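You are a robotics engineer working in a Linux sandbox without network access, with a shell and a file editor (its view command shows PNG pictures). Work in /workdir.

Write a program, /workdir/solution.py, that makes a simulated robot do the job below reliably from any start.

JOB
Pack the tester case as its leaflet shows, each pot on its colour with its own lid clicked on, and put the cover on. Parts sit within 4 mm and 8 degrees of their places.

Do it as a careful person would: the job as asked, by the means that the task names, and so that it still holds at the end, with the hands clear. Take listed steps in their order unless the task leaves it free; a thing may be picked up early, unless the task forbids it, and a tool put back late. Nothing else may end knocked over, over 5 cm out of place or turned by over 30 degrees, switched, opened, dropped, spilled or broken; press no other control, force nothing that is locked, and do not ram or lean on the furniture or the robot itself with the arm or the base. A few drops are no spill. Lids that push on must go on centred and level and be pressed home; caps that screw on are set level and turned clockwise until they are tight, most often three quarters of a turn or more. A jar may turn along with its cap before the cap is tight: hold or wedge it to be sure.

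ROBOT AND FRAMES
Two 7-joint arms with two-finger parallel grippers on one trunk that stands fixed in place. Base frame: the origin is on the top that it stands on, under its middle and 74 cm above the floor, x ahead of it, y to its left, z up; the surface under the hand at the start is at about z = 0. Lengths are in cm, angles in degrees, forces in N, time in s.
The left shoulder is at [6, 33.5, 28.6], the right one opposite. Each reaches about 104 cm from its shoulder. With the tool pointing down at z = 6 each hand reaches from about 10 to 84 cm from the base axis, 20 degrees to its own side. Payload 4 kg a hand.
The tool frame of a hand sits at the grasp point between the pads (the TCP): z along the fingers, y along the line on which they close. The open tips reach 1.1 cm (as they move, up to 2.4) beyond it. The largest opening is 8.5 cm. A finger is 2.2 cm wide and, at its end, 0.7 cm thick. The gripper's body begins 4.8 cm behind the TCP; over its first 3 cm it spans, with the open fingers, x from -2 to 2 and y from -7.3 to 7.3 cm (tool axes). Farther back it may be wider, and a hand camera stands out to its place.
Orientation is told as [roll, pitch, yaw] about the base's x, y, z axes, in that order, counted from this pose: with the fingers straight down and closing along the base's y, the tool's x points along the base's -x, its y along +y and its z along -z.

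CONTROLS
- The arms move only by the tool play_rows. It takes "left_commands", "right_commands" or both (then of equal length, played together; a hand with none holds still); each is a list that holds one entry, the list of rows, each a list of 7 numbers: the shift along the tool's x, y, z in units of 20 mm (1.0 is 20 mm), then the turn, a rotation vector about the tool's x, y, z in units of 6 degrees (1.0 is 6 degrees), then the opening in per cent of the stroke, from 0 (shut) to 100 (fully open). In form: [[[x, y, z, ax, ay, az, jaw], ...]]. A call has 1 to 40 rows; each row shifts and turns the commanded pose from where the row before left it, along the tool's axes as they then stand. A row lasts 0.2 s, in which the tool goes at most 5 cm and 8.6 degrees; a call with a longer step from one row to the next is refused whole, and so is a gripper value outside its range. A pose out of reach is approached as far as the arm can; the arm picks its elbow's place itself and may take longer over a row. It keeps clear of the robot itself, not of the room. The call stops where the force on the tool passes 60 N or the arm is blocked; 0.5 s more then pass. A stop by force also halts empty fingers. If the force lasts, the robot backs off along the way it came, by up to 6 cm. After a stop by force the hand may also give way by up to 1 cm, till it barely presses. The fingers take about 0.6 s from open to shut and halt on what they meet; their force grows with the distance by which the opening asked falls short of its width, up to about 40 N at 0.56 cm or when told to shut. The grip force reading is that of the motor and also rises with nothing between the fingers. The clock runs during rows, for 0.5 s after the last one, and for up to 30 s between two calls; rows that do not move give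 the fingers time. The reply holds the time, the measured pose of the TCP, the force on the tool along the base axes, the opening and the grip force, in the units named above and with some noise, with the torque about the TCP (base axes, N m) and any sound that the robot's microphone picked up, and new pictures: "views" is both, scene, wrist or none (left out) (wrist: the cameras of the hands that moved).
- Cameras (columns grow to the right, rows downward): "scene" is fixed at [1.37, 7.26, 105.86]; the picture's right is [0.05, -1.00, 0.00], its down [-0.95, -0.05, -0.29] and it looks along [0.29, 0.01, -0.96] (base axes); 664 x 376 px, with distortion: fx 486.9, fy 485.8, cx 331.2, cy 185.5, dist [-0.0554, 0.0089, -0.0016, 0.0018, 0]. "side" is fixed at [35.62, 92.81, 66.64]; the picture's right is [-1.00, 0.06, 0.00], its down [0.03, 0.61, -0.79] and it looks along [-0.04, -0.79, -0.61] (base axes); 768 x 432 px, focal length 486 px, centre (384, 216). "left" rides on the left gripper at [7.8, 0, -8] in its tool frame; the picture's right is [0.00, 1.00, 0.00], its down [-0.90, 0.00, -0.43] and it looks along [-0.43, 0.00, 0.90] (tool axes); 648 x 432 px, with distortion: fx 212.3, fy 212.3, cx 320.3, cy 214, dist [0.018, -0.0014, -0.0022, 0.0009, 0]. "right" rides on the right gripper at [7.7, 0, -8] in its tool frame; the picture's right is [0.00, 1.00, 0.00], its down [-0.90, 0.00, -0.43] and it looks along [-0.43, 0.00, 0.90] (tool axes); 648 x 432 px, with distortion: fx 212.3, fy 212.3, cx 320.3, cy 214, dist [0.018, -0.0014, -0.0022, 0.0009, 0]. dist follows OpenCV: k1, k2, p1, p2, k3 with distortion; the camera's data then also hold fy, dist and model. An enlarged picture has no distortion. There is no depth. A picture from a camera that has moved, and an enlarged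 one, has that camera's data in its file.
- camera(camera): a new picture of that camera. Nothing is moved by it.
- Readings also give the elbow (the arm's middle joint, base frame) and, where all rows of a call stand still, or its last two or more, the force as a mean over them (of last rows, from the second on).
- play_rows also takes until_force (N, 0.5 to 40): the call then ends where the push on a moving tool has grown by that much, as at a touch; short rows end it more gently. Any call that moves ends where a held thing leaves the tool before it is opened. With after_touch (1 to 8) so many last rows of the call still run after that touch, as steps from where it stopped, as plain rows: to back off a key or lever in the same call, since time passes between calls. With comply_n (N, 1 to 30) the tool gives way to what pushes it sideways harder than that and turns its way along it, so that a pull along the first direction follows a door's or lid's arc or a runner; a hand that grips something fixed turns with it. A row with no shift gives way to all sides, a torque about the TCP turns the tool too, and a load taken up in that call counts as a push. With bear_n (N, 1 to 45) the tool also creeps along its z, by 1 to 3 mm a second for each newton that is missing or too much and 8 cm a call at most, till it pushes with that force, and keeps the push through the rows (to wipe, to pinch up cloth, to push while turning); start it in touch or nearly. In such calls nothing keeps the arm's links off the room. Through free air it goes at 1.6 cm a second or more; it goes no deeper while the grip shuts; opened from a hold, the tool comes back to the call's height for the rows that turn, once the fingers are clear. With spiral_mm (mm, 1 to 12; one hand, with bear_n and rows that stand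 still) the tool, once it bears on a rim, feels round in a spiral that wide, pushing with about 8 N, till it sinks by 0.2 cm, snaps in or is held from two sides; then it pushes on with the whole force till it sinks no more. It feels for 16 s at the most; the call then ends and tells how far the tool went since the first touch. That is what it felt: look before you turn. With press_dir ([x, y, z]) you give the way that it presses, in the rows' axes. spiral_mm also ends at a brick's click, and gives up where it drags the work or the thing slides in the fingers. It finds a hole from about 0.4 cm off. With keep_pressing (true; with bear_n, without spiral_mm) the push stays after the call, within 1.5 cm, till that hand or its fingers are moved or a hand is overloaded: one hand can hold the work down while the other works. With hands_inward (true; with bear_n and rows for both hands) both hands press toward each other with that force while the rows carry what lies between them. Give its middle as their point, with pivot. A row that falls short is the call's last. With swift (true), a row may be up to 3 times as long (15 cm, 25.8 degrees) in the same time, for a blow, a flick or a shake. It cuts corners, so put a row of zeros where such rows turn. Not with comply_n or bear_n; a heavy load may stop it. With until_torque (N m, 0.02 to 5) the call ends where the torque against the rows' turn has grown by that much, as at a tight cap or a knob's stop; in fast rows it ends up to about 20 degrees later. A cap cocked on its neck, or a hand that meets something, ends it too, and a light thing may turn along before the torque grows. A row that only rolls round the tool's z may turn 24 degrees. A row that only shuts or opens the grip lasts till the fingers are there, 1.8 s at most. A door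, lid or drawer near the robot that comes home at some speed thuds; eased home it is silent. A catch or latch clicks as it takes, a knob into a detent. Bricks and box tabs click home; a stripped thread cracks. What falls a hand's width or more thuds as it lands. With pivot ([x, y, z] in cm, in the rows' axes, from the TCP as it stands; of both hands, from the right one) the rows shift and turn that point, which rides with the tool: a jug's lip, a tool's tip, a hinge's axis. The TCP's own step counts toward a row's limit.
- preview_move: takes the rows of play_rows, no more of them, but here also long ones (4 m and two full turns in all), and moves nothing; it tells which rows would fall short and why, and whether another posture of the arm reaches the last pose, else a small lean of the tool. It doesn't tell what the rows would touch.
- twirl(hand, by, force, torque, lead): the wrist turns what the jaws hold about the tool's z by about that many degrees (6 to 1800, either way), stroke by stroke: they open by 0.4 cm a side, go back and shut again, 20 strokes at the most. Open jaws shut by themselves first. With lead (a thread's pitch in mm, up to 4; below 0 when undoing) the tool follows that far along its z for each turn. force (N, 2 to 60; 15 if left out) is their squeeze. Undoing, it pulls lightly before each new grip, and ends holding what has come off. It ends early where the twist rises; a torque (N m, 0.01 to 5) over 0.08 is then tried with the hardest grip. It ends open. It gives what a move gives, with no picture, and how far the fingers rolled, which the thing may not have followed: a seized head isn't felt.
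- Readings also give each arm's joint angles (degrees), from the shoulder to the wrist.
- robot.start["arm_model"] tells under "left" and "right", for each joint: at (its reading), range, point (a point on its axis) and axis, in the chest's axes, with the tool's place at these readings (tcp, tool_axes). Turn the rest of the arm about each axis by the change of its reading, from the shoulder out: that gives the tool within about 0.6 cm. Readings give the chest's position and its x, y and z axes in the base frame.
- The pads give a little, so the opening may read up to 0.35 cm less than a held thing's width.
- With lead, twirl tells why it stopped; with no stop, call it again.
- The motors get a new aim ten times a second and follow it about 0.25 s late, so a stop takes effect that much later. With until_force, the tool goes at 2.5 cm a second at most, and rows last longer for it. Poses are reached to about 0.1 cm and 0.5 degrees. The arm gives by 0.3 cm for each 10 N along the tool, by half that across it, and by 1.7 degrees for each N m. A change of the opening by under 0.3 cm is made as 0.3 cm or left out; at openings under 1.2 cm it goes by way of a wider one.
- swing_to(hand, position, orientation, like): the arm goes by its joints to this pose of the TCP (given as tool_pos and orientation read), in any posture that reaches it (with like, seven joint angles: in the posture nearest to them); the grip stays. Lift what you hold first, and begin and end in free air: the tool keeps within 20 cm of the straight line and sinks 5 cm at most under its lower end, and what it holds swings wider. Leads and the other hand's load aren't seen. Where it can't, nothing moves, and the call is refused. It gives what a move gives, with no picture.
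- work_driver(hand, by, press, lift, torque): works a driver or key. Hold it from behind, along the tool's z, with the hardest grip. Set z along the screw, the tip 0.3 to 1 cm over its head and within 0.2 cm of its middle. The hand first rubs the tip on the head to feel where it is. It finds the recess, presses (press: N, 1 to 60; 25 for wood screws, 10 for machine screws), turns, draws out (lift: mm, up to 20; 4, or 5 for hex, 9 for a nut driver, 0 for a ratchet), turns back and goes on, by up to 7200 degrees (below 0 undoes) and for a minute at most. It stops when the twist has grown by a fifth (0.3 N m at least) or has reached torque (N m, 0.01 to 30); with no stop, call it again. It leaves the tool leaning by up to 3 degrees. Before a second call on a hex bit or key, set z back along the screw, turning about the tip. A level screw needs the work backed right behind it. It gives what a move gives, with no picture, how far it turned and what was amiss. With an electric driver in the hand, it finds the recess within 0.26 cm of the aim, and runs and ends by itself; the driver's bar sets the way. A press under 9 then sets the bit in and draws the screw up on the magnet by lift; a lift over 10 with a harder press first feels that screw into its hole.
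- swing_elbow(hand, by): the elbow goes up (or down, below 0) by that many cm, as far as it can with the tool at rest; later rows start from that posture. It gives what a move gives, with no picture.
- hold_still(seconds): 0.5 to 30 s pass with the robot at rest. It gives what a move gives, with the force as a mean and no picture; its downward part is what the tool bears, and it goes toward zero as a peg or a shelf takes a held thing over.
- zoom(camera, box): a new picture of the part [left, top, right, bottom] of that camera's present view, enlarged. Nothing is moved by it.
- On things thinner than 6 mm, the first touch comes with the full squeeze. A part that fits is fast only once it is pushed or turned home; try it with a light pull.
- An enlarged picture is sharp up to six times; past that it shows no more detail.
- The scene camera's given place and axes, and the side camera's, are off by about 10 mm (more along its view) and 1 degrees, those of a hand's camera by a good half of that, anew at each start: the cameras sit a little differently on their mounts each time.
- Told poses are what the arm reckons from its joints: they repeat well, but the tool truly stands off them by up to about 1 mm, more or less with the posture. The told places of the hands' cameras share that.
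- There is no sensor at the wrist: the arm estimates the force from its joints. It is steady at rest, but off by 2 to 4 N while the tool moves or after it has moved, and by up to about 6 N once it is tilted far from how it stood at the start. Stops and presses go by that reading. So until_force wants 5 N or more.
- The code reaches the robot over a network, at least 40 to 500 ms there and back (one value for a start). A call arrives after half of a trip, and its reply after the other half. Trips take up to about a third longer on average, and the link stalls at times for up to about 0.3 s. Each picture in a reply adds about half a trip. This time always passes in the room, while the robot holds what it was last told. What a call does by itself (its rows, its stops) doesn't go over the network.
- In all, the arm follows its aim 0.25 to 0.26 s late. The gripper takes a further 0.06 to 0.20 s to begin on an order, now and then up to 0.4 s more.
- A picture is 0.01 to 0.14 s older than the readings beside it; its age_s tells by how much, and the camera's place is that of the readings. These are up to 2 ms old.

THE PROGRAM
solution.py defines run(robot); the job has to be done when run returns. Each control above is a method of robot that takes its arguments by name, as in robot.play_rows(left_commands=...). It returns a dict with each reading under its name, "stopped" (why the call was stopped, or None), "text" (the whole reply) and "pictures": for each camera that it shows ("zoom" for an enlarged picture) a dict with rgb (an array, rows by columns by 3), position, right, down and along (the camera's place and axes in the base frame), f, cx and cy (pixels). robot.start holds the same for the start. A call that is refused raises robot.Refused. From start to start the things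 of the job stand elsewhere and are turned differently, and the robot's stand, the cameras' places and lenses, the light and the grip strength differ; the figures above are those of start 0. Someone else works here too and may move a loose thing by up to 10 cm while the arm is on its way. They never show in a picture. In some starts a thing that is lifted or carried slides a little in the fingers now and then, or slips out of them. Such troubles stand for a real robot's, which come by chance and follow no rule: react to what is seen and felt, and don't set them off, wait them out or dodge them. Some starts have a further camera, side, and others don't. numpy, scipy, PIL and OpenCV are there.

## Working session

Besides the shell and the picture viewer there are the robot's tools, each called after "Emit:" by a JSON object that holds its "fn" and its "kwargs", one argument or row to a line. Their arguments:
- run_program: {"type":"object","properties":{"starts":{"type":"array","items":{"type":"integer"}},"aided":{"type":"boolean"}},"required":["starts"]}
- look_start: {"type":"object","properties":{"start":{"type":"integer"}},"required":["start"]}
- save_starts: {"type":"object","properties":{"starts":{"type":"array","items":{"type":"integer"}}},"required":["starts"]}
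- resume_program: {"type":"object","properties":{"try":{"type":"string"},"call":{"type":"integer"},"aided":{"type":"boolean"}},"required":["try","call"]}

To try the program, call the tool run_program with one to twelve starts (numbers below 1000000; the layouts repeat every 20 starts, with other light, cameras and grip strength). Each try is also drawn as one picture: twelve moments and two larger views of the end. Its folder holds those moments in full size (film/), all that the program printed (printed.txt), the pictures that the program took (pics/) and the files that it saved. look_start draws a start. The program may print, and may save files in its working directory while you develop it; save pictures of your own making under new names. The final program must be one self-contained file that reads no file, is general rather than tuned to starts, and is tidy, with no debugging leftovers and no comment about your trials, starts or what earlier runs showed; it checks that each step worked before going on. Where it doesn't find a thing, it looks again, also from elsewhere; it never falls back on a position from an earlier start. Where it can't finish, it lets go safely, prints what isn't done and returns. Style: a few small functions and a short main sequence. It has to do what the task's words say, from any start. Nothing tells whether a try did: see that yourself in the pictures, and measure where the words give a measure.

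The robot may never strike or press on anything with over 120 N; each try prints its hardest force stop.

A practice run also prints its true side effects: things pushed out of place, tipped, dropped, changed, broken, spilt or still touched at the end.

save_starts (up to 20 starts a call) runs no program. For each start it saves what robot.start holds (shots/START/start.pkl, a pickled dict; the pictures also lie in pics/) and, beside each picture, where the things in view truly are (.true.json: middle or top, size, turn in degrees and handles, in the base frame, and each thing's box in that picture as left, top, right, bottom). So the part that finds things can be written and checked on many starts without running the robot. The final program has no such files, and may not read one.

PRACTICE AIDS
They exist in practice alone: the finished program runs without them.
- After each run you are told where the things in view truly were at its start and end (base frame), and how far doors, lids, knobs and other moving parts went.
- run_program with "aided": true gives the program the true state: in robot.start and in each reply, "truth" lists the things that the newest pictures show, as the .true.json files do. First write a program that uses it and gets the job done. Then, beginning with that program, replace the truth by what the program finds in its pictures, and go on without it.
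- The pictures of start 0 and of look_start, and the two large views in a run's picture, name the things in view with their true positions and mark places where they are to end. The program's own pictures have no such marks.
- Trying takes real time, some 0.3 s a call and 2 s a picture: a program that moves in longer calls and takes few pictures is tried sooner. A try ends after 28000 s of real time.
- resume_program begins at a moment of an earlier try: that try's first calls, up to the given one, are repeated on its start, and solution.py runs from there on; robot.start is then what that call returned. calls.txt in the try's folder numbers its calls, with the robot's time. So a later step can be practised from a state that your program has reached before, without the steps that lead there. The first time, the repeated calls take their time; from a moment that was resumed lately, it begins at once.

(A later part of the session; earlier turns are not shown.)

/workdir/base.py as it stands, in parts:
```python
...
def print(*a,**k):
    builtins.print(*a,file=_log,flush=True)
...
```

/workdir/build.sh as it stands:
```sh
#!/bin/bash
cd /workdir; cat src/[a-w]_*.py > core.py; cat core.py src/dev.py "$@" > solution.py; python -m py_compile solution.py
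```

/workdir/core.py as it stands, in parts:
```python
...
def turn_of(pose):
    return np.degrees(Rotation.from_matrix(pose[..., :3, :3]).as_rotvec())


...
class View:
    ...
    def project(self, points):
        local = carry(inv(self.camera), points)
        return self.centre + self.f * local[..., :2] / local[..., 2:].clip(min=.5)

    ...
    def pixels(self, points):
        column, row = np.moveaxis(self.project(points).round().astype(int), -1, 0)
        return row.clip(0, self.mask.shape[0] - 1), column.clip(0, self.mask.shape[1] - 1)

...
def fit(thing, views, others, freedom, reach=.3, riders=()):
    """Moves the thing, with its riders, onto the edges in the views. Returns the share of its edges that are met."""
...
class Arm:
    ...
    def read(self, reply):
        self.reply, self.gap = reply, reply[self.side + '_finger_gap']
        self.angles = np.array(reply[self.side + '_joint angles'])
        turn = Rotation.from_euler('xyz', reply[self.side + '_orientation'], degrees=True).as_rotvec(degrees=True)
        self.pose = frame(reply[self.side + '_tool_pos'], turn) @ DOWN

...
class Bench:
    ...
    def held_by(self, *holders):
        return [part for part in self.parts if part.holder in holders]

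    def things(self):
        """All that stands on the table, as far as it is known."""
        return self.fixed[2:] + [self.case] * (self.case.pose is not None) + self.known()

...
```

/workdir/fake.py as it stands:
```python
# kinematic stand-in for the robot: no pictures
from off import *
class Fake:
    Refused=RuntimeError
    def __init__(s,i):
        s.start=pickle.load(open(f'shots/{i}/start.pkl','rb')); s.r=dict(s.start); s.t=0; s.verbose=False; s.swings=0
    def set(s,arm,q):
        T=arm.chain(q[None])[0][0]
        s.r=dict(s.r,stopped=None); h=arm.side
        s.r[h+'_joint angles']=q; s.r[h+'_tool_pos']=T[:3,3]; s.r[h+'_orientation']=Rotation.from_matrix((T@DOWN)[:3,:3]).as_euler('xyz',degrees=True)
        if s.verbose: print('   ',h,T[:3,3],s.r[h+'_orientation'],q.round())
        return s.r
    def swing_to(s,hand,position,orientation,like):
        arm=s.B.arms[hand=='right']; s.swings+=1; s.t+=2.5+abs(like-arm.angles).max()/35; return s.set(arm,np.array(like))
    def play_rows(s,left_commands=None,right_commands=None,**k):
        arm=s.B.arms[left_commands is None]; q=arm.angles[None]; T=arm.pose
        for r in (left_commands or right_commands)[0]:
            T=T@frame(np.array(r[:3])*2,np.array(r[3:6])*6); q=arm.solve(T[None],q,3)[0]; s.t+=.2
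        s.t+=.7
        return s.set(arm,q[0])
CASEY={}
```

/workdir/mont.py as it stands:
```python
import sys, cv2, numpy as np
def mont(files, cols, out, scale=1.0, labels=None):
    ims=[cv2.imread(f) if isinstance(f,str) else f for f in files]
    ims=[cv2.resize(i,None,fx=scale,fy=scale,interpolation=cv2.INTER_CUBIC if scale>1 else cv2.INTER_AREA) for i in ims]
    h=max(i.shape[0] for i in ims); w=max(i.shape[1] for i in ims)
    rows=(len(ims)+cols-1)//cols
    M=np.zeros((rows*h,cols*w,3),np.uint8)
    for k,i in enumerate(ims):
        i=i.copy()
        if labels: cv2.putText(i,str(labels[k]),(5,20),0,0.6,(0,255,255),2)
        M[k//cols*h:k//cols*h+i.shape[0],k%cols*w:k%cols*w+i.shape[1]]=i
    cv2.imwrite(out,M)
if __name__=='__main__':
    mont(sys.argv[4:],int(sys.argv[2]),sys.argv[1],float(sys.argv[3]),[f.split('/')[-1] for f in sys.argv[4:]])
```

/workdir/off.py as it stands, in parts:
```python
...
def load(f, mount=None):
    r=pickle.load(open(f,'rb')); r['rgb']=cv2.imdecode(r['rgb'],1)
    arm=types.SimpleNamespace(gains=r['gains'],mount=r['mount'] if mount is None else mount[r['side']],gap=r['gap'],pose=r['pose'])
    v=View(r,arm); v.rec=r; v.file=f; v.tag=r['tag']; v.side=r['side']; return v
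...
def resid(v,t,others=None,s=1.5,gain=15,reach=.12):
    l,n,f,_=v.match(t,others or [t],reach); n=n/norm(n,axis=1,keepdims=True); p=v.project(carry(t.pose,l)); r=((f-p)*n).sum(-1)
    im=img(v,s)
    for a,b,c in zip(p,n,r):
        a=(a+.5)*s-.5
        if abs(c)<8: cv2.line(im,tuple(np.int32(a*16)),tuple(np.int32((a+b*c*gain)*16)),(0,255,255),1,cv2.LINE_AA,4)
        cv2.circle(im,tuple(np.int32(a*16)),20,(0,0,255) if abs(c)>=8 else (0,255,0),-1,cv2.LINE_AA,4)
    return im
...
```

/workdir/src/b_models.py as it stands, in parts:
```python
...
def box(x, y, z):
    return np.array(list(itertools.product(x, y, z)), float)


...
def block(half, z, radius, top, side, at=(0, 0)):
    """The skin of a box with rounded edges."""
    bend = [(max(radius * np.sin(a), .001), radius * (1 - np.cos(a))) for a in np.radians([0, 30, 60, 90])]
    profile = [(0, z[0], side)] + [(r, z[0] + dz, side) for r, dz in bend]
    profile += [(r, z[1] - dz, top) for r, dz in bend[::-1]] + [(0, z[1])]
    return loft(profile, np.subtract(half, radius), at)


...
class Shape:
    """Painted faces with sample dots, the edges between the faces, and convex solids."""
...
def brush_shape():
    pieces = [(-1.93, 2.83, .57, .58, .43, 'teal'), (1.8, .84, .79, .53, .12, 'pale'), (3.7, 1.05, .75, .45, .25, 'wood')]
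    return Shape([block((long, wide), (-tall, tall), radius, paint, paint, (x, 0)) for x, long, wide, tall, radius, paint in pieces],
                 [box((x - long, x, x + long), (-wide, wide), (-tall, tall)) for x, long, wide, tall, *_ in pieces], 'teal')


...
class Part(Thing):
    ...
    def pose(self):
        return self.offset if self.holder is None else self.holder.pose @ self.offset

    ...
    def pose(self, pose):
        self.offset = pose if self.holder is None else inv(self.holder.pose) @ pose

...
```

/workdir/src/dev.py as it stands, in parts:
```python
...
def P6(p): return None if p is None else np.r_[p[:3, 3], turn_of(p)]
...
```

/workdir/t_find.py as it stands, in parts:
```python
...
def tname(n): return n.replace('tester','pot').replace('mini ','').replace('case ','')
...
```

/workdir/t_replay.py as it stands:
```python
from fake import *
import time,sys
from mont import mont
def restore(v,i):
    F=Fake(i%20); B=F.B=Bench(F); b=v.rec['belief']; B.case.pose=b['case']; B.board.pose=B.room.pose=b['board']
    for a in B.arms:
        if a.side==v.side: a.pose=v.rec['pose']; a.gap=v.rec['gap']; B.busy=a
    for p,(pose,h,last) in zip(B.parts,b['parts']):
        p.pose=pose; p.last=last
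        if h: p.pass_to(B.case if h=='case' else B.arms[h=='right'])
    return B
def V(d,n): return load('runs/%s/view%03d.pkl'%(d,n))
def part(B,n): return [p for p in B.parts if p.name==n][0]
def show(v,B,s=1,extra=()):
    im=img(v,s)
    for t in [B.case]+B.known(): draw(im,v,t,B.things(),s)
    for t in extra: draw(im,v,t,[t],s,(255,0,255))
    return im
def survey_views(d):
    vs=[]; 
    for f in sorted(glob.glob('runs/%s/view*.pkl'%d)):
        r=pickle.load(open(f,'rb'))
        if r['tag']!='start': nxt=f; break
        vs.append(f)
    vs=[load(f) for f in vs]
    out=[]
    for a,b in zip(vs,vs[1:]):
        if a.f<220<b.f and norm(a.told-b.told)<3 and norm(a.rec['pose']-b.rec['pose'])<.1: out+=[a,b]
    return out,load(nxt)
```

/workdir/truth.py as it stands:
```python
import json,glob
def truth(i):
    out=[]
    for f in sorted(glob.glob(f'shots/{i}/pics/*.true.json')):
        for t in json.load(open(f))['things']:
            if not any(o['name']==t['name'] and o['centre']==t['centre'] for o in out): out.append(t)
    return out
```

View /workdir/tmp/a.png

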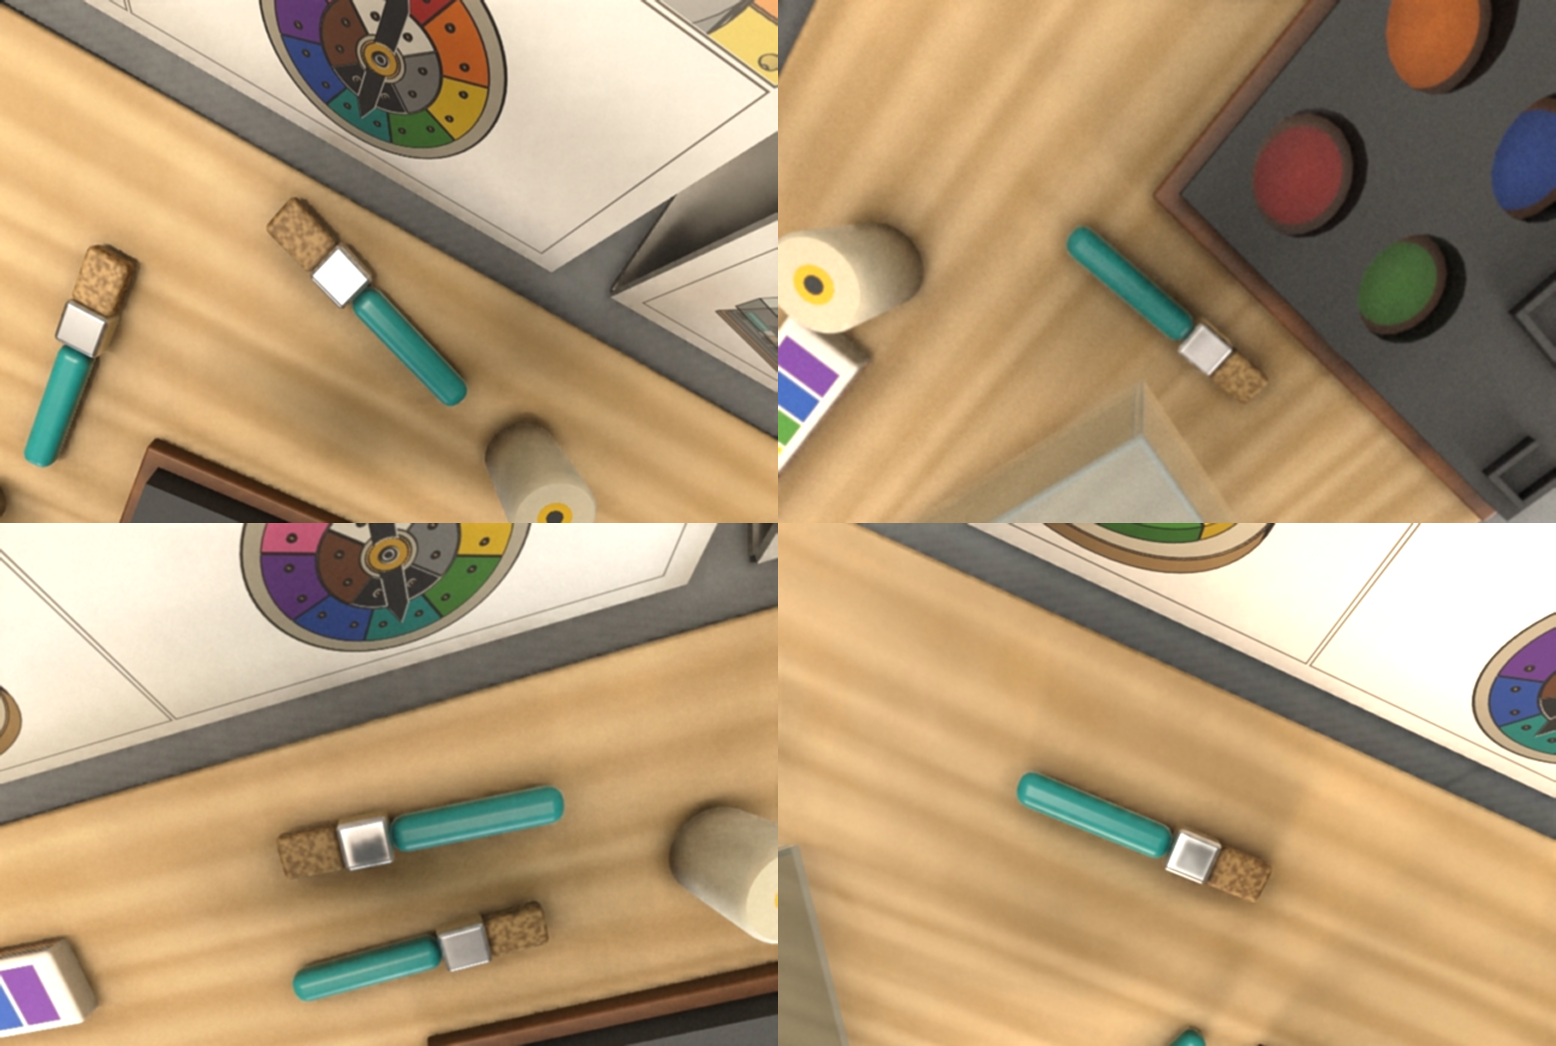

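```bash
cd /workdir && cat > t_held.py <<'E'
from t_replay import *
import re
def held_sets(dirs,word):
    """groups of (views, bench, arm, part) with the part in hand"""
    for d in dirs:
        i=int(d.split('start')[1]); fs=sorted(glob.glob('runs/%s/view*.pkl'%d)); recs=[pickle.load(open(f,'rb')) for f in fs]
        first=None
        for k,r in enumerate(recs):
            if r['tag']=='start': continue
            h=[j for j,(p,hh,l) in enumerate(r['belief']['parts']) if hh in('left','right')]
            if not h: first=None; continue
            if word not in r['tag']: continue
            if first is None: first=inv(r['pose'])@r['belief']['parts'][h[0]][0]; n=0
            if r['f']>215:
                vs=[load(fs[k-1]),load(fs[k])]; B=restore(vs[1],i); n+=1
                yield d,k,n,vs,B,B.busy,B.parts[h[0]],first
D12=['012_start%d'%i for i in (0,3,7,19)]+['011_start0','011_start3']
E
cat > tmp/s3.py <<'E'
import sys; sys.path.insert(0,'.')
from t_held import *
def mk(pieces):
    return Shape([block((long, wide), (-tall, tall), radius, paint, paint, (x, 0)) for x, long, wide, tall, radius, paint in pieces],
                 [box((x - long, x, x + long), (-wide, wide), (-tall, tall)) for x, long, wide, tall, *_ in pieces], 'teal')
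shapes={'old':brush_shape(),
 'a':mk([(-1.9,2.85,.6,.6,.45,'teal'),(1.75,.8,.8,.6,.15,'pale'),(3.65,1.1,.75,.5,.25,'wood')]),
 'b':mk([(-1.9,2.85,.6,.6,.5,'teal'),(1.75,.8,.8,.6,.2,'pale'),(3.65,1.1,.8,.5,.25,'wood')])}
ims=[]
for d,k,n,vs,B,arm,p,first in held_sets(D12,'brush'):
    if n>1: continue
    out=[]
    for name,s in shapes.items():
        p.shape=s; p.offset=first.copy(); axes=np.kron(np.eye(2),arm.pose[:3,:3].T)
        sup=fit(p,vs,B.things(),axes*np.c_[[.3,.05,.2,.5,1.5,1]])
        dd=p.offset[:3,3]-first[:3,3]; out.append(f'{name} {sup:.2f} {dd} pitch {turn_of(p.offset@inv(first))[1]:.1f}')
        if name=='a' and len(ims)<4: ims.append(resid(vs[1],p,B.things(),1.2,5))
    print(d,k,'gap',arm.gap,' | '.join(out))
mont(ims,2,'tmp/a.png')
E
python tmp/s3.py
```

```text
012_start0 63 gap 1.22 old 0.89 [ 0.14  0.12 -0.27] pitch -0.2 | a 0.93 [ 0.1   0.13 -0.18] pitch -0.6 | b 0.87 [ 0.05  0.12 -0.11] pitch -1.3
012_start0 68 gap 1.6 old 0.87 [ 0.13 -0.06 -0.33] pitch 1.4 | a 0.85 [ 0.05 -0.06 -0.2 ] pitch 0.3 | b 0.83 [ 0.08 -0.04 -0.27] pitch 0.2
012_start0 83 gap 1.6 old 0.87 [ 0.15  0.11 -0.28] pitch 1.1 | a 0.87 [ 0.12  0.12 -0.25] pitch 0.8 | b 0.84 [ 0.15  0.09 -0.29] pitch 0.1
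012_start0 98 gap 1.22 old 0.73 [ 0.17  0.11 -0.17] pitch -0.3 | a 0.87 [ 0.15  0.11 -0.11] pitch -0.4 | b 0.75 [ 0.11  0.11 -0.07] pitch -1.4
012_start3 104 gap 1.19 old 0.75 [ 0.09  0.   -0.1 ] pitch 0.1 | a 0.90 [ 0.22  0.   -0.13] pitch -0.9 | b 0.80 [0.03 0.01 0.11] pitch -2.2
012_start3 112 gap 1.19 old 0.78 [ 0.22 -0.02 -0.2 ] pitch 0.8 | a 0.87 [ 0.27 -0.03 -0.2 ] pitch 0.4 | b 0.85 [ 0.07 -0.03  0.04] pitch -0.7
012_start3 117 gap 1.58 old 0.76 [ 0.23  0.03 -0.24] pitch 1.7 | a 0.85 [ 0.18  0.04 -0.18] pitch 1.3 | b 0.77 [ 0.21  0.01 -0.23] pitch 0.7
012_start3 132 gap 1.58 old 0.82 [ 0.15 -0.08 -0.36] pitch 1.6 | a 0.82 [ 0.11 -0.08 -0.26] pitch 0.7 | b 0.77 [ 0.12 -0.07 -0.32] pitch -0.1
012_start3 147 gap 1.58 old 0.81 [ 0.22  0.01 -0.36] pitch 2.1 | a 0.82 [ 0.12  0.01 -0.2 ] pitch 1.1 | b 0.80 [ 0.14 -0.01 -0.24] pitch 1.5
012_start3 160 gap 1.58 old 0.78 [ 0.19 -0.02 -0.29] pitch 1.9 | a 0.86 [ 0.14 -0.02 -0.21] pitch 1.3 | b 0.83 [ 0.17 -0.04 -0.26] pitch 1.1
012_start3 175 gap 1.58 old 0.50 [ 0.19 -0.07 -0.35] pitch 1.8 | a 0.62 [ 0.18 -0.08 -0.16] pitch 0.9 | b 0.64 [ 0.2  -0.1  -0.26] pitch 0.7
012_start3 184 gap 1.58 old 0.80 [ 0.07 -0.12 -0.23] pitch 2.5 | a 0.84 [ 0.03 -0.12 -0.16] pitch 1.3 | b 0.74 [ 0.06 -0.1  -0.21] pitch 1.0
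012_start3 199 gap 1.58 old 0.70 [ 0.31 -0.06 -0.41] pitch 2.4 | a 0.73 [ 0.25 -0.06 -0.2 ] pitch 0.8 | b 0.65 [ 0.26 -0.07 -0.26] pitch 1.0
012_start3 208 gap 1.58 old 0.85 [-0.08  0.08 -0.22] pitch -0.4 | a 0.90 [-0.11  0.07 -0.12] pitch 0.1 | b 0.86 [-0.14  0.07 -0.08] pitch -0.5
012_start7 63 gap 1.24 old 0.87 [ 0.22  0.07 -0.22] pitch 0.3 | a 0.88 [ 0.19  0.08 -0.14] pitch 0.1 | b 0.76 [ 0.12  0.07 -0.07] pitch -0.6
012_start7 81 gap 1.21 old 0.86 [ 0.18  0.14 -0.17] pitch 0.2 | a 0.87 [ 0.14  0.15 -0.1 ] pitch -0.0 | b 0.80 [0.06 0.13 0.01] pitch -0.8
012_start7 86 gap 1.24 old 0.72 [-0.01  0.02 -0.25] pitch 1.8 | a 0.88 [-0.02  0.01 -0.2 ] pitch 1.6 | b 0.86 [ 0.   -0.   -0.25] pitch 1.9
```

```bash
cd /workdir && python - <<'E'
import re
s=open('src/b_models.py').read()
s=s.replace("pieces = [(-1.93, 2.83, .57, .58, .43, 'teal'), (1.8, .84, .79, .53, .12, 'pale'), (3.7, 1.05, .75, .45, .25, 'wood')]",
 "pieces = [(-1.9, 2.85, .6, .6, .45, 'teal'), (1.75, .8, .8, .6, .15, 'pale'), (3.65, 1.1, .75, .5, .25, 'wood')]")
open('src/b_models.py','w').write(s)
E
./build.sh; cat > tmp/s3.py <<'E'
import sys; sys.path.insert(0,'.')
from t_held import *
R=[]
for d,k,n,vs,B,arm,p,first in held_sets(D12[:4],''):
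    if n>1 or p.name=='cover': continue
    p.offset=first.copy(); axes=np.kron(np.eye(2),arm.pose[:3,:3].T)
    sup=fit(p,vs,B.things(),axes*np.c_[[.3,.05,.2,.5,7/p.shape.radius,1]])
    dd=p.offset[:3,3]-first[:3,3]
    c0=B.case.pose.copy(); c0[2,3]=0; B.case.pose=c0
    cs=fit(B.case,vs,B.things(),np.diag([.3,.3,.3,0,0,1]),.3,B.held_by(B.case))
    R.append((d,arm.side,p.name,f'{k} sup {sup:.2f} {dd} pitch {turn_of(p.offset@inv(first))[1]:.1f} case {cs:.2f} z {B.case.pose[2,3]:.2f} mount {P6(vs[0].rec["mount"])}'))
for r in sorted(R): print(*r)
E
python tmp/s3.py | cut -c1-150
```

```text
012_start0 left brush 63 sup 0.92 [ 0.1   0.13 -0.18] pitch -0.6 case 0.82 z -0.06 mount [ 0.35  0.83 -0.19 -0.32  0.27  0.89]
012_start0 left brush 68 sup 0.85 [ 0.06 -0.06 -0.21] pitch 0.4 case 0.84 z -0.02 mount [ 0.35  0.83 -0.19 -0.32  0.27  0.89]
012_start0 left purple pot 29 sup 0.94 [-0.02  0.01 -0.1 ] pitch -0.8 case 0.94 z 0.01 mount [ 0.35  0.83 -0.19 -0.32  0.27  0.89]
012_start0 left red lid 34 sup 0.93 [ 0.    0.13 -0.08] pitch -1.9 case 0.86 z 0.01 mount [ 0.35  0.83 -0.19 -0.32  0.27  0.89]
012_start0 left red pot 24 sup 0.91 [ 0.16  0.13 -0.04] pitch 0.2 case 0.88 z 0.02 mount [ 0.35  0.83 -0.19 -0.32  0.27  0.89]
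012_start0 left swatch book 58 sup 0.98 [-0.05  0.05 -0.07] pitch 0.1 case 0.74 z 0.02 mount [ 0.35  0.83 -0.19 -0.32  0.27  0.89]
012_start0 right brush 83 sup 0.85 [ 0.12  0.12 -0.24] pitch 0.6 case 0.84 z -0.04 mount [-0.08  0.29  0.37 -0.45  0.2  -0.35]
012_start0 right brush 98 sup 0.85 [ 0.15  0.11 -0.1 ] pitch -0.4 case 0.74 z 0.01 mount [-0.08  0.29  0.37 -0.45  0.2  -0.35]
012_start0 right purple lid 39 sup 0.85 [ 0.09  0.17 -0.03] pitch -2.5 case 0.82 z 0.04 mount [-0.08  0.29  0.37 -0.45  0.2  -0.35]
012_start0 right roller 44 sup 0.95 [ 0.04  0.04 -0.02] pitch 0.3 case 0.80 z -0.03 mount [-0.08  0.29  0.37 -0.45  0.2  -0.35]
012_start0 right roller 49 sup 0.93 [ 0.11  0.03 -0.18] pitch 0.2 case 0.91 z 0.06 mount [-0.08  0.29  0.37 -0.45  0.2  -0.35]
012_start19 right purple pot 41 sup 0.97 [ 0.05  0.13 -0.3 ] pitch -1.3 case 0.91 z -0.04 mount [ 0.08  0.14 -0.37  0.05  0.75 -0.73]
012_start19 right red lid 46 sup 0.82 [-0.03  0.1   0.08] pitch -3.9 case 0.87 z -0.05 mount [ 0.08  0.14 -0.37  0.05  0.75 -0.73]
012_start19 right red pot 36 sup 0.83 [-0.04  0.17  0.  ] pitch 0.3 case 0.85 z 0.04 mount [ 0.08  0.14 -0.37  0.05  0.75 -0.73]
012_start3 left brush 104 sup 0.90 [ 0.22  0.   -0.13] pitch -0.9 case 0.71 z -0.09 mount [-0.25 -0.43 -1.   -0.34  0.11  0.57]
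012_start3 left brush 112 sup 0.87 [ 0.27 -0.03 -0.19] pitch 0.4 case 0.67 z -0.09 mount [-0.25 -0.43 -1.   -0.34  0.11  0.57]
012_start3 left brush 117 sup 0.84 [ 0.17  0.04 -0.17] pitch 1.2 case 0.78 z 0.01 mount [-0.25 -0.43 -1.   -0.34  0.11  0.57]
012_start3 left brush 147 sup 0.82 [ 0.11  0.01 -0.19] pitch 1.1 case 0.80 z 0.03 mount [-0.25 -0.43 -1.   -0.34  0.11  0.57]
012_start3 left purple pot 29 sup 0.43 [0.1  0.12 0.02] pitch 0.0 case 0.90 z 0.05 mount [-0.25 -0.43 -1.   -0.34  0.11  0.57]
012_start3 left purple pot 50 sup 0.92 [-0.03 -0.01 -0.08] pitch -0.5 case 0.88 z 0.08 mount [-0.25 -0.43 -1.   -0.34  0.11  0.57]
012_start3 left red pot 24 sup 0.89 [-0.01  0.12 -0.07] pitch -0.3 case 0.86 z 0.03 mount [-0.25 -0.43 -1.   -0.34  0.11  0.57]
012_start3 left roller 71 sup 0.81 [ 0.1   0.05 -0.03] pitch -0.1 case 0.50 z 0.08 mount [-0.25 -0.43 -1.   -0.34  0.11  0.57]
012_start3 left swatch book 99 sup 0.98 [ 0.01 -0.04 -0.08] pitch -0.2 case 0.68 z 0.01 mount [-0.25 -0.43 -1.   -0.34  0.11  0.57]
012_start3 right brush 132 sup 0.82 [ 0.1  -0.08 -0.26] pitch 0.6 case 0.73 z -0.03 mount [-0.1   0.51 -0.06  0.08 -0.66  0.82]
012_start3 right brush 160 sup 0.84 [ 0.14 -0.02 -0.21] pitch 1.1 case 0.81 z -0.06 mount [-0.1   0.51 -0.06  0.08 -0.66  0.82]
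012_start3 right brush 175 sup 0.61 [ 0.22 -0.08 -0.2 ] pitch 0.8 case 0.79 z -0.03 mount [-0.1   0.51 -0.06  0.08 -0.66  0.82]
012_start3 right brush 184 sup 0.85 [ 0.03 -0.12 -0.16] pitch 1.2 case 0.78 z -0.02 mount [-0.1   0.51 -0.06  0.08 -0.66  0.82]
012_start3 right brush 199 sup 0.73 [ 0.25 -0.06 -0.2 ] pitch 0.7 case 0.78 z -0.04 mount [-0.1   0.51 -0.06  0.08 -0.66  0.82]
012_start3 right brush 208 sup 0.90 [-0.11  0.07 -0.12] pitch 0.1 case 0.78 z -0.05 mount [-0.1   0.51 -0.06  0.08 -0.66  0.82]
012_start3 right purple lid 60 sup 0.86 [-0.01 -0.08 -0.01] pitch -0.7 case 0.86 z 0.02 mount [-0.1   0.51 -0.06  0.08 -0.66  0.82]
012_start3 right red lid 55 sup 0.94 [ 0.03 -0.01 -0.03] pitch 0.6 case 0.79 z 0.03 mount [-0.1   0.51 -0.06  0.08 -0.66  0.82]
012_start3 right roller 65 sup 0.94 [ 0.01 -0.06 -0.08] pitch 0.6 case 0.76 z -0.03 mount [-0.1   0.51 -0.06  0.08 -0.66  0.82]
012_start3 right roller 77 sup 0.90 [ 0.01 -0.05 -0.05] pitch 0.1 case 0.89 z 0.03 mount [-0.1   0.51 -0.06  0.08 -0.66  0.82]
012_start3 right roller 92 sup 0.91 [-0.01 -0.04 -0.07] pitch 0.3 case 0.91 z 0.05 mount [-0.1   0.51 -0.06  0.08 -0.66  0.82]
012_start7 left brush 63 sup 0.88 [ 0.19  0.08 -0.14] pitch 0.1 case 0.82 z 0.05 mount [ 0.1  -0.12 -0.79  0.02  0.03 -0.08]
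012_start7 left brush 81 sup 0.87 [ 0.14  0.15 -0.09] pitch -0.0 case 0.83 z 0.04 mount [ 0.1  -0.12 -0.79  0.02  0.03 -0.08]
012_start7 left brush 86 sup 0.87 [-0.02  0.01 -0.2 ] pitch 1.5 case 0.88 z -0.03 mount [ 0.1  -0.12 -0.79  0.02  0.03 -0.08]
012_start7 left purple pot 33 sup 0.64 [-0.11 -0.03  0.05] pitch -0.9 case 0.92 z 0.03 mount [ 0.1  -0.12 -0.79  0.02  0.03 -0.08]
012_start7 left swatch book 58 sup 0.99 [ 0.06  0.04 -0.13] pitch 0.4 case 0.83 z 0.04 mount [ 0.1  -0.12 -0.79  0.02  0.03 -0.08]
012_start7 right purple lid 43 sup 0.88 [-0.06  0.18 -0.  ] pitch -1.1 case 0.81 z -0.10 mount [-0.28 -0.23 -0.73  0.69  0.39 -0.74]
012_start7 right red lid 38 sup 0.92 [-0.03  0.11  0.02] pitch -0.9 case 0.90 z -0.09 mount [-0.28 -0.23 -0.73  0.69  0.39 -0.74]
012_start7 right red pot 26 sup 0.94 [-0.07  0.08  0.03] pitch -0.1 case 0.87 z -0.08 mount [-0.28 -0.23 -0.73  0.69  0.39 -0.74]
012_start7 right roller 48 sup 0.96 [-0.06  0.13  0.02] pitch 0.7 case 0.91 z -0.09 mount [-0.28 -0.23 -0.73  0.69  0.39 -0.74]
012_start7 right roller 53 sup 0.90 [-0.03  0.12  0.07] pitch 0.5 case 0.94 z -0.09 mount [-0.28 -0.23 -0.73  0.69  0.39 -0.74]
```

```bash
cd /workdir && for s in 3 7 19; do echo == $s; grep -E "^PART|proud|check|pressed|TROUBLE|lost|moved [1-9]|snap|thud|click" runs/012_start$s/log.txt | sed '/PART brush/,$d' | cut -c1-150 | head -48; done
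```

```text
== 3
PART red pot 0 [  29.4   -15.41    2.93   -0.     -0.   -104.94]
   proud 0.09 hold [  0.03   0.05   2.12 127.44 126.98   1.03] [ 0.91 65.22  0.69] case [31.64 10.44  0.03  0.    0.   -0.23] [  0.87 110.67   0.98]
   check red pot 1.58 [  6.68   8.17   4.07   1.23   2.25 135.18] [6.8 8.2 3.9] [ 0.87 94.71  0.97]
PART purple pot 0 [18.4  -8.17  2.27  2.2   0.85 18.74]
   proud 0.84 hold [ -0.28   0.11   2.51 -42.51 156.64  -6.29] [ 0.41 66.01  0.52] case [31.72 10.35  0.05  0.    0.   -0.09] [  0.9  112.26   0.98]
   proud 1.04 hold [ -0.22   0.15   2.33 -42.16 153.36  -6.99] [ 0.54 66.81  0.51] case [31.69 10.36  0.04  0.    0.   -0.08] [  0.91 112.35   0.98]
   proud 1.17 hold [ -0.17   0.19   2.23 -42.4  152.13  -6.92] [ 0.57 66.26  0.51] case [31.71 10.35  0.03  0.    0.   -0.09] [  0.9  111.02   0.98]
   proud 1.26 hold [ -0.18   0.18   2.22 -42.49 151.28  -6.98] [ 0.58 64.92  0.55] case [31.7  10.34  0.03  0.    0.   -0.14] [  0.89 110.98   0.94]
TROUBLE it does not go in
   proud 0.46 hold [ -0.31   0.15   2.25 -42.77 151.4   -6.85] [ 0.56 65.13  0.5 ] case [31.7  10.34  0.03  0.    0.   -0.14] [  0.89 110.98   0.94]
   proud 0.51 hold [ -0.32   0.15   2.22 -42.93 151.41  -6.81] [ 0.58 66.14  0.49] case [31.7  10.34  0.03  0.    0.   -0.14] [  0.89 110.98   0.94]
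   proud 0.51 hold [ -0.33   0.12   2.22 -43.03 151.54  -6.76] [ 0.55 65.31  0.5 ] case [31.7  10.34  0.03  0.    0.   -0.14] [  0.89 110.98   0.94]
   proud 0.52 hold [ -0.3    0.15   2.2  -43.27 151.37  -6.64] [ 0.56 66.18  0.48] case [31.7  10.34  0.03  0.    0.   -0.14] [  0.89 110.98   0.94]
PART purple pot 1 None
   found purple pot 1.43 [47.59  7.23  2.9 ] tilt 0.0 moved 1.26
   proud 0.04 hold [  0.05   0.04   2.03 -88.36 156.51  -0.44] [ 0.93 70.46  0.54] case [31.71 10.4   0.08  0.    0.   -0.16] [ 0.89 67.74  0.92]
   check purple pot 1.5 [  1.33  -2.58   4.05  -0.2    0.19 -59.74] [ 1.4 -2.6  3.9] [ 0.88 73.47  0.98]
PART red lid 0 [ 42.3  -29.62   1.59  -2.85  -1.63 -45.86]
   proud 0.31 hold [  -0.06   -0.02    2.14  -90.01 -154.88    0.09] [ 0.93 85.96  0.98] case [31.61 10.41  0.03  0.    0.   -0.22] [ 0.81 92.42  0.96
  [163] 315.9 play_ r n=4 {'bear_n': 24} [38.43, 18.61, 8.0] [0.5, -0.9, 29.4] F [-4.3, -8.2, 23.1] gap 3.71  snap
   pressed 0.13 , 54.19] | right joints allow a turn about the tool's z of: [360.0, -50.0] | chest position: [-0.01, -0.01, 28.59] | chest axes: [[1.0
   check red lid 1.89 [ 6.72  8.24  5.91 -0.09 -0.4  90.28] [6.8 8.2 5.7] [ 0.75 77.63  0.98]
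PART purple lid 0 [ 48.55 -16.6    1.5   -0.    -0.   -93.09]
   proud 0.18 hold [  -0.04   -0.08    2.27 -165.75   68.53   -1.45] [ 0.86 86.14  1.  ] case [31.55 10.31  0.02  0.    0.   -0.3 ] [  0.86 108.19   0
  [182] 366.1 play_ r n=4 {'bear_n': 24} [33.01, 7.85, 7.93] [0.6, 1.3, -45.3] F [-1.7, -6.3, 23.2] gap 3.82  snap
   pressed -0.06  60.79] | right joints allow a turn about the tool's z of: [310.0, -150.0] | chest position: [-0.01, -0.01, 28.59] | chest axes: [[1.
   check purple lid 1.86 [  1.41  -2.49   5.89  -0.75  -0.71 179.92] [ 1.4 -2.6  5.7] [ 0.9  82.69  0.98]
PART roller 0 [ 48.77  -2.9    3.45   0.     0.   -33.42]
   proud 0.16 hold [   0.01   -0.04    2.2    68.5  -165.74   -0.63] [ 0.94 67.81  0.44] case [31.66 10.33 -0.04  0.    0.   -0.26] [ 0.76 65.9   0.94
   check roller 1.59 [  6.83  -8.29   4.53  -0.32   0.   -89.56] [ 6.8 -8.3  4.4] [ 0.78 67.43  0.97]
PART roller 0 [ 48.02  31.25   3.42   0.     0.   -21.22]
TROUBLE it cannot be made out in the fingers
   proud 0.16 hold [  0.08   0.06   2.26 -89.71 155.45  -0.91] [ 0.83 72.23  0.39] case [31.61 10.33 -0.02  0.    0.   -0.4 ] [ 0.78 67.43  0.97]
PART roller 1 None
   proud 0.85 hold [  -0.73   -0.04    2.82 -124.89  124.64   -5.43] [ 0.55 74.08  0.17] case [31.6  10.31  0.03  0.    0.   -0.3 ] [ 0.9  65.53  0.97
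   proud 0.85 hold [  -0.75   -0.08    2.82 -124.93  124.64   -5.12] [ 0.59 73.95  0.3 ] case [31.58 10.29  0.01  0.    0.   -0.31] [ 0.87 74.35  0.96
   proud 0.8 hold [  -0.74   -0.08    2.86 -124.72  124.23   -4.96] [ 0.63 73.97  0.29] case [31.58 10.29  0.01  0.    0.   -0.3 ] [ 0.88 75.07  0.97]
   proud 0.81 hold [  -0.73   -0.06    2.86 -124.63  124.24   -5.23] [ 0.6  73.23  0.3 ] case [31.6  10.34  0.02  0.    0.   -0.36] [ 0.85 74.79  0.97
TROUBLE it does not go in
   proud 0.16 hold [   0.01   -0.01    2.23 -127.06  126.85   -0.97] [ 0.68 70.48  0.14] case [31.6  10.34  0.02  0.    0.   -0.36] [ 0.85 74.79  0.97
PART roller 2 None
   proud 1.2 hold [ -0.22  -0.04   2.47 -67.86 163.94  -1.  ] [ 0.57 68.35  0.24] case [31.61 10.31  0.05  0.    0.   -0.31] [ 0.9  65.54  0.97]
   proud 0.06 hold [   0.09   -0.04    2.31   68.73 -166.05   -0.34] [ 0.92 68.7   0.27] case [31.59 10.33  0.03  0.    0.   -0.34] [ 0.89 70.84  0.96
   check roller 1.45 [   1.33   -8.3     4.56   -0.19    0.7  -120.06] [ 1.4 -8.3  4.4] [ 0.94 58.19  0.93]
PART swatch book 0 [48.17 40.45  1.62  0.23  0.22 86.77]
   proud 0.11 hold [ -0.01   0.01   2.36 179.5    0.45   0.88] [  0.98 251.34   0.83] case [31.7  10.41  0.02  0.    0.   -0.12] [ 0.69 84.54  0.97]
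   check swatch book 1.81 [-3.67  0.04  4.13  0.63 -0.58 90.06] [-3.63  0.    4.  ] [ 0.84 74.28  0.95]
== 7
PART red pot 0 None
   lost purple pot
   proud 0.05 hold [ -0.09   0.1    2.17  89.79 155.69   0.36] [ 0.94 67.27  0.47] case [32.   15.41 -0.08  0.    0.    1.52] [  0.88 112.32   0.97]
   check red pot 1.46 [ 6.8   8.23  3.97  0.6   0.59 89.97] [6.8 8.2 3.9] [ 0.88 93.52  0.97]
PART purple pot 0 None
   proud 0.04 hold [  0.52  -0.08   2.39 139.66 -81.03 -37.26] [ 0.65 77.68  0.36] case [31.74 15.36  0.03  0.    0.   -0.12] [ 0.92 79.06  0.96]
   check purple pot 1.41 [  1.5   -2.58   4.     0.32  -0.16 104.74] [ 1.4 -2.6  3.9] [ 0.94 68.88  1.  ]
PART red lid 0 [ 40.82 -24.33   1.6   -2.86   1.49  81.31]
   proud 0.15 hold [ -0.03   0.13   2.35 -68.13 165.05  -1.26] [ 0.91 87.49  0.99] case [31.97 15.41 -0.08  0.    0.    1.52] [ 0.9  96.46  0.98]
  [115] 248.5 play_ r n=4 {'bear_n': 24} [38.77, 23.78, 7.96] [0.0, 1.4, 31.4] F [-6.5, -5.0, 22.1] gap 3.73  snap
   pressed -0.01 9, 49.0] | right joints allow a turn about the tool's z of: [350.0, -40.0] | chest position: [-0.02, -0.01, 28.58] | chest axes: [[1.
   check red lid 1.92 [  6.87   8.26   5.73   0.36  -0.09 -14.91] [6.8 8.2 5.7] [ 0.86 78.74  0.99]
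PART purple lid 0 [ 45.4  -10.89   1.5    0.     0.   130.31]
   proud 0.23 hold [  0.01   0.18   2.38 108.74 142.21   1.58] [ 0.88 80.56  0.99] case [31.82 15.49 -0.1   0.    0.    1.59] [ 0.82 75.99  1.  ]
  [134] 302.9 play_ r n=4 {'bear_n': 24} [33.42, 12.82, 8.06] [0.2, 0.9, 1.7] F [-4.3, -4.0, 22.3] gap 3.73  snap
   pressed 0.08 1, 58.6] | right joints allow a turn about the tool's z of: [350.0, -90.0] | chest position: [-0.02, -0.01, 28.58] | chest axes: [[1.0
   check purple lid 1.75 [ 1.43 -2.55  5.83  0.02 -0.94 75.11] [ 1.4 -2.6  5.7] [ 0.91 72.17  0.99]
PART roller 0 [ 45.72  16.27   3.41   0.     0.   140.31]
   found roller 1.4 [46.77 16.64  3.38] tilt 0.0 moved 1.11
   proud 0.09 hold [   0.04    0.16    2.34  142.44 -108.88   -0.52] [ 0.96 66.23  0.53] case [31.72 15.09 -0.09  0.    0.    1.53] [ 0.91 74.47  0.94
   check roller 1.5 [   6.82   -8.31    4.47   -0.08    0.11 -149.76] [ 6.8 -8.3  4.4] [ 0.9  68.5   0.96]
PART roller 0 [47.38  8.5   3.39  0.    0.   15.62]
   proud 0.04 hold [  -0.09    0.15    2.36  126.93 -127.47   -0.09] [ 0.9  68.38  0.29] case [31.59 15.03 -0.09  0.    0.    1.63] [ 0.95 72.    0.97
   check roller 1.52 [  1.38  -8.22   4.46   0.06  -1.52 179.97] [ 1.4 -8.3  4.4] [ 0.97 39.47  0.95]
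PART swatch book 0 [ 49.02  51.18   1.54   0.93   0.01 103.46]
   proud 0.07 hold [   1.12    0.11    2.32    0.87 -179.5     0.26] [  0.99 260.21   0.89] case [31.67 15.35  0.04  0.    0.   -0.24] [ 0.83 67.03  1
   check swatch book 1.84 [-3.61  0.    4.07 -0.29  0.28 90.18] [-3.63  0.    4.  ] [ 0.89 67.01  0.97]
== 19
PART red pot 0 None
   proud 0.05 hold [   0.64    0.16    2.38  -19.84 -148.43    5.16] [ 0.84 60.38  0.4 ] case [31.79 15.32  0.04  0.    0.    0.95] [ 0.86 57.4   0.95
   check red pot 1.43 [ 6.79  8.2   3.98 -0.08  0.19 75.28] [6.8 8.2 3.9] [ 0.89 54.08  0.97]
PART purple pot 0 [ 17.98 -18.06   2.03   0.49  -1.52 -67.38]
   proud 0.07 hold [  -0.68    0.1     2.1  -137.88   78.38  -39.12] [ 0.96 54.77  0.74] case [31.85 15.34 -0.04  0.    0.    0.83] [  0.92 109.08   1
   check purple pot 1.72 [  1.42  -2.6    3.99  -0.49  -0.36 179.87] [ 1.4 -2.6  3.9] [ 0.94 72.33  1.  ]
PART red lid 0 [ 43.58 -27.81   1.24  16.01 -10.86  66.95]
   proud 0.27 hold [   0.22    0.15    2.52 -171.69  -46.3    11.32] [ 0.84 82.55  0.98] case [31.85 15.4  -0.05  0.    0.    0.88] [ 0.87 80.78  0.96
   pressed 0.22 [25.21, -4.69, 53.08] | right joints allow a turn about the tool's z of: [360.0, -50.0] | chest position: [-0.02, -0.01, 28.6] | chest
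  [133] 295.4 play_ r n=1  [38.41, 23.73, 8.76] [-0.2, -7.6, 31.0] F [-1.0, 0.1, -0.2] gap 4.2  snap
   check red lid 1.87 [   6.69    8.01    6.1     2.51    1.49 -179.98] [6.8 8.2 5.7] [ 0.75 77.11  0.98]
PART red lid 1 [  38.43   23.51    6.      2.49    1.5  -179.26]
TROUBLE it is no longer there
PART red lid 2 None
   lost orange pot
TROUBLE it is not to be seen
PART red lid 3 None
   lost yellow pot
   found yellow pot 1.25 [ 29.1  -32.08   1.8 ] tilt 90.0 moved 43.09
   lost yellow pot
TROUBLE it is not to be seen
PART red lid 4 None
TROUBLE it is not to be seen
PART red lid 5 None
   lost yellow pot
   found yellow pot 1.27 [ 29.1  -32.06   1.8 ] tilt 90.0 moved 42.62
   lost yellow pot
TROUBLE it is not to be seen
PART red lid 6 None
   lost orange pot
   lost yellow pot
TROUBLE it is not to be seen
PART red lid 7 None
   lost orange pot
   lost yellow pot
TROUBLE it is not to be seen
```

```bash
cd /workdir && grep -n -A22 "PART red lid 0" runs/012_start19/log.txt | cut -c1-210; for s in 7 19; do echo == $s; sed '/^PART/,$d' runs/012_start$s/log.txt | grep -E "found|look" | cut -c1-120;  python -c "
from truth import truth
for t in truth($s):
    if 'tester' in t['name']: print(t['name'],t['centre'],t['tilt'])"; done
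```

```text
155:PART red lid 0 [ 43.58 -27.81   1.24  16.01 -10.86  66.95]
156-  [118] 268.8 swing r n=0  [43.48, -28.68, 13.64] [2.5, 6.3, -82.4] F [-1.0, 0.5, 0.0] gap 4.04  
157-  [119] 269.9 play_ r n=2  [43.39, -28.64, 12.49] [2.6, 5.9, -82.7] F [0.2, -0.5, 0.1] gap 6.84  
158-  view 43 red lid f=604
159-   found red lid 1.86 [ 43.63 -27.94   1.33] tilt 19.0 moved 0.17
160-   look 0.2s missing []
161-  [121] 272.6 play_ r n=2  [43.67, -28.91, 12.7] [1.7, 7.1, -82.3] F [0.0, -0.7, -0.9] gap 5.24  
162-  [122] 277.1 play_ r n=8 {'until_force': 8} [43.57, -28.54, 3.66] [1.9, 7.4, -81.8] F [-0.4, -0.4, 0.9] gap 5.24  
163-  [123] 279.1 play_ r n=1  [43.59, -28.54, 3.68] [1.9, 7.4, -81.8] F [-0.4, -0.4, 0.3] gap 3.76  
164-  [124] 280.4 play_ r n=3  [43.62, -28.53, 11.32] [1.9, 7.4, -81.7] F [-1.2, -0.4, -1.7] gap 3.76  
165-  [125] 283.7 swing r n=0  [38.43, 23.55, 10.81] [-0.1, -11.7, 31.0] F [-0.5, -1.7, -1.0] gap 3.76  
166-  [126] 284.9 play_ r n=2  [38.4, 23.56, 10.81] [0.0, -12.2, 31.0] F [-0.6, -1.1, -1.0] gap 3.76  
167-  view 44 red lid f=212
168-  [128] 286.8 play_ r n=2 {'until_force': 8} [38.35, 23.41, 9.68] [-0.2, -11.4, 31.0] F [-0.1, -0.2, 0.5] gap 3.76  
169-  view 45 red lid f=212
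170-  view 46 red lid f=684
171-  [131] 291.2 play_ r n=12 {'until_force': 6} [38.5, 23.56, 8.44] [-0.3, -7.7, 31.0] F [-0.3, -0.5, 1.1] gap 3.76 stopped in row 12 (right hand): the force on the tool changed by as much as was asked; the c
172-   proud 0.27 hold [   0.22    0.15    2.52 -171.69  -46.3    11.32] [ 0.84 82.55  0.98] case [31.85 15.4  -0.05  0.    0.    0.88] [ 0.87 80.78  0.96]
173-  [132] 292.7 play_ r n=4 {'bear_n': 24} [38.5, 23.59, 8.39] [-0.4, -7.6, 31.0] F [-3.7, -7.3, 22.2] gap 3.64  
174-   pressed 0.22 [25.21, -4.69, 53.08] | right joints allow a turn about the tool's z of: [360.0, -50.0] | chest position: [-0.02, -0.01, 28.6] | chest axes: [[1.0, 0.0, 0.0003], [0.0, 1.0, 0.0002], [-0.0003
175-  [133] 295.4 play_ r n=1  [38.41, 23.73, 8.76] [-0.2, -7.6, 31.0] F [-1.0, 0.1, -0.2] gap 4.2  snap
176-  [134] 296.9 play_ r n=4  [38.19, 23.36, 15.75] [-0.2, -7.3, 31.0] F [-0.7, -0.9, -0.1] gap 4.2  
177-  view 47 red lid f=344
== 7
   found orange pot 1.34 [12.53 12.92  2.  ] tilt 0.0 
   found yellow pot 1.43 [ 13.25 -24.5    2.  ] tilt 0.0 
   found green pot 1.47 [ 22.21 -11.44   3.09] tilt 2.0 
   found blue pot 1.13 [34.12 -3.83  2.86] tilt 0.0 
   found purple pot 0.8 [9.62 1.83 2.02] tilt 0.0 
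   found red lid 1.79 [ 40.79 -24.33   1.52] tilt 3.0 
   found orange lid 1.76 [ 49.23 -27.45   1.35] tilt 18.0 
   found yellow lid 1.54 [51.24  0.93  1.51] tilt 3.0 
   found green lid 1.78 [ 39.43 -11.94   1.51] tilt 0.0 
   found blue lid 1.35 [40.78 -3.84  1.46] tilt 0.0 
   found purple lid 1.69 [ 45.38 -10.86   1.49] tilt 0.0 
   found roller 1.36 [46.68 16.5   3.41] tilt 0.0 
   found roller 0.74 [47.06  8.31  3.39] tilt 0.0 
   found swatch book 1.79 [49.02 51.18  1.54] tilt 1.0 
   found brush 1.5 [45.69 26.88  1.54] tilt 4.0 
   found brush 1.46 [50.59 34.79  1.45] tilt 2.0 
   found cover 1.42 [28.3  46.88  4.96] tilt 1.0 
   look 26.0s missing ['red pot']
red tester [29.4, -10.8, 2.9] 0
orange tester [12.6, 12.8, 2.0] 0
yellow tester [13.3, -24.3, 2.0] 0
green tester [22.6, -11.5, 2.9] 0
blue tester [34.2, -3.9, 2.9] 0
purple tester [10.3, 2.1, 2.0] 0
== 19
   found orange pot 1.38 [ 25.83 -10.29   2.9 ] tilt 0.0 
   found yellow pot 0.75 [ 29.28 -31.93   1.8 ] tilt 90.0 
   found green pot 0.95 [14.3  -6.72  1.98] tilt 0.0 
   found blue pot 1.01 [35.72 -2.76  2.92] tilt 0.0 
   found purple pot 1.32 [ 18.26 -17.82   2.07] tilt 2.0 
   found red lid 1.58 [ 43.67 -28.07   1.09] tilt 15.0 
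   found orange lid 1.76 [ 39.94 -21.53   1.51] tilt 0.0 
   found yellow lid 1.49 [46.51  4.68  1.51] tilt 0.0 
   found green lid 1.82 [ 51.41 -25.91   1.67] tilt 3.0 
   found blue lid 1.49 [41.78 -6.6   1.55] tilt 0.0 
   found purple lid 1.84 [ 49.64 -13.32   1.52] tilt 0.0 
   found roller 1.44 [49.4  18.86  3.4 ] tilt 0.0 
   found roller 1.41 [50.4  11.64  3.41] tilt 1.0 
   found swatch book 1.81 [48.16 45.45  1.55] tilt 0.0 
   found brush 1.61 [45.7  26.91  1.57] tilt 4.0 
   found brush 1.59 [50.68 26.92  1.56] tilt 11.0 
   found cover 1.08 [30.98 49.08  5.03] tilt 0.0 
   look 29.0s missing ['red pot']
red tester [6.6, -22.5, 2.0] 0
orange tester [26.0, -10.4, 2.9] 0
yellow tester [28.9, -31.8, 1.8] 90
green tester [14.5, -6.8, 2.0] 0
blue tester [35.7, -2.9, 2.9] 0
purple tester [19.0, -17.8, 2.4] 19
```

```bash
cd /workdir && cat > tmp/s4.py <<'E'
import sys; sys.path.insert(0,'.')
from t_replay import *
from t_find import tname
ims=[]
for d,names in (('012_start7',['red pot','purple pot']),('012_start19',['red pot','yellow pot','green pot','purple pot'])):
    i=int(d.split('start')[1]); vs,nx=survey_views(d); B=restore(nx,i)
    for t in truth(i):
        if tname(t['name']) in names:
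            c=np.array(t['centre']); p=part(B,tname(t['name']))
            best=sorted([v for v in vs if v.mask[v.pixels(c[None])][0]],key=lambda v:norm(v.eye-c)/v.f)[:2]
            for v in best:
                q=v.project(c[None])[0]; r=5*v.f/norm(v.eye-c); s=200/r/2*1.3
                im=show(v,B,s); x,y=np.int32(q*s); im=cv2.copyMakeBorder(im,130,130,130,130,0)[y:y+260,x:x+260]; ims.append(im)
                print(d,p.name,v.file[-7:],round(v.f),v.hsv[v.pixels(c[None]+(0,0,2))])
mont(ims,6,'tmp/a.png')
E
python tmp/s4.py
```

```text
012_start7 red pot 010.pkl 365 [[4.23 0.6  0.78]]
012_start7 red pot 008.pkl 437 [[4.21 0.66 0.8 ]]
012_start7 purple pot 016.pkl 433 [[282.87   0.48   0.57]]
012_start7 purple pot 010.pkl 365 [[284.27   0.42   0.54]]
012_start19 red pot 010.pkl 358 [[3.72 0.65 0.76]]
012_start19 red pot 009.pkl 212 [[3.36 0.65 0.77]]
012_start19 yellow pot 010.pkl 358 [[46.38  0.84  0.75]]
012_start19 yellow pot 008.pkl 426 [[46.17  0.82  0.94]]
012_start19 green pot 016.pkl 411 [[100.57   0.55   0.6 ]]
012_start19 green pot 010.pkl 358 [[97.49  0.52  0.57]]
012_start19 purple pot 010.pkl 358 [[284.48   0.31   0.59]]
012_start19 purple pot 009.pkl 212 [[298.24   0.17   0.7 ]]
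```

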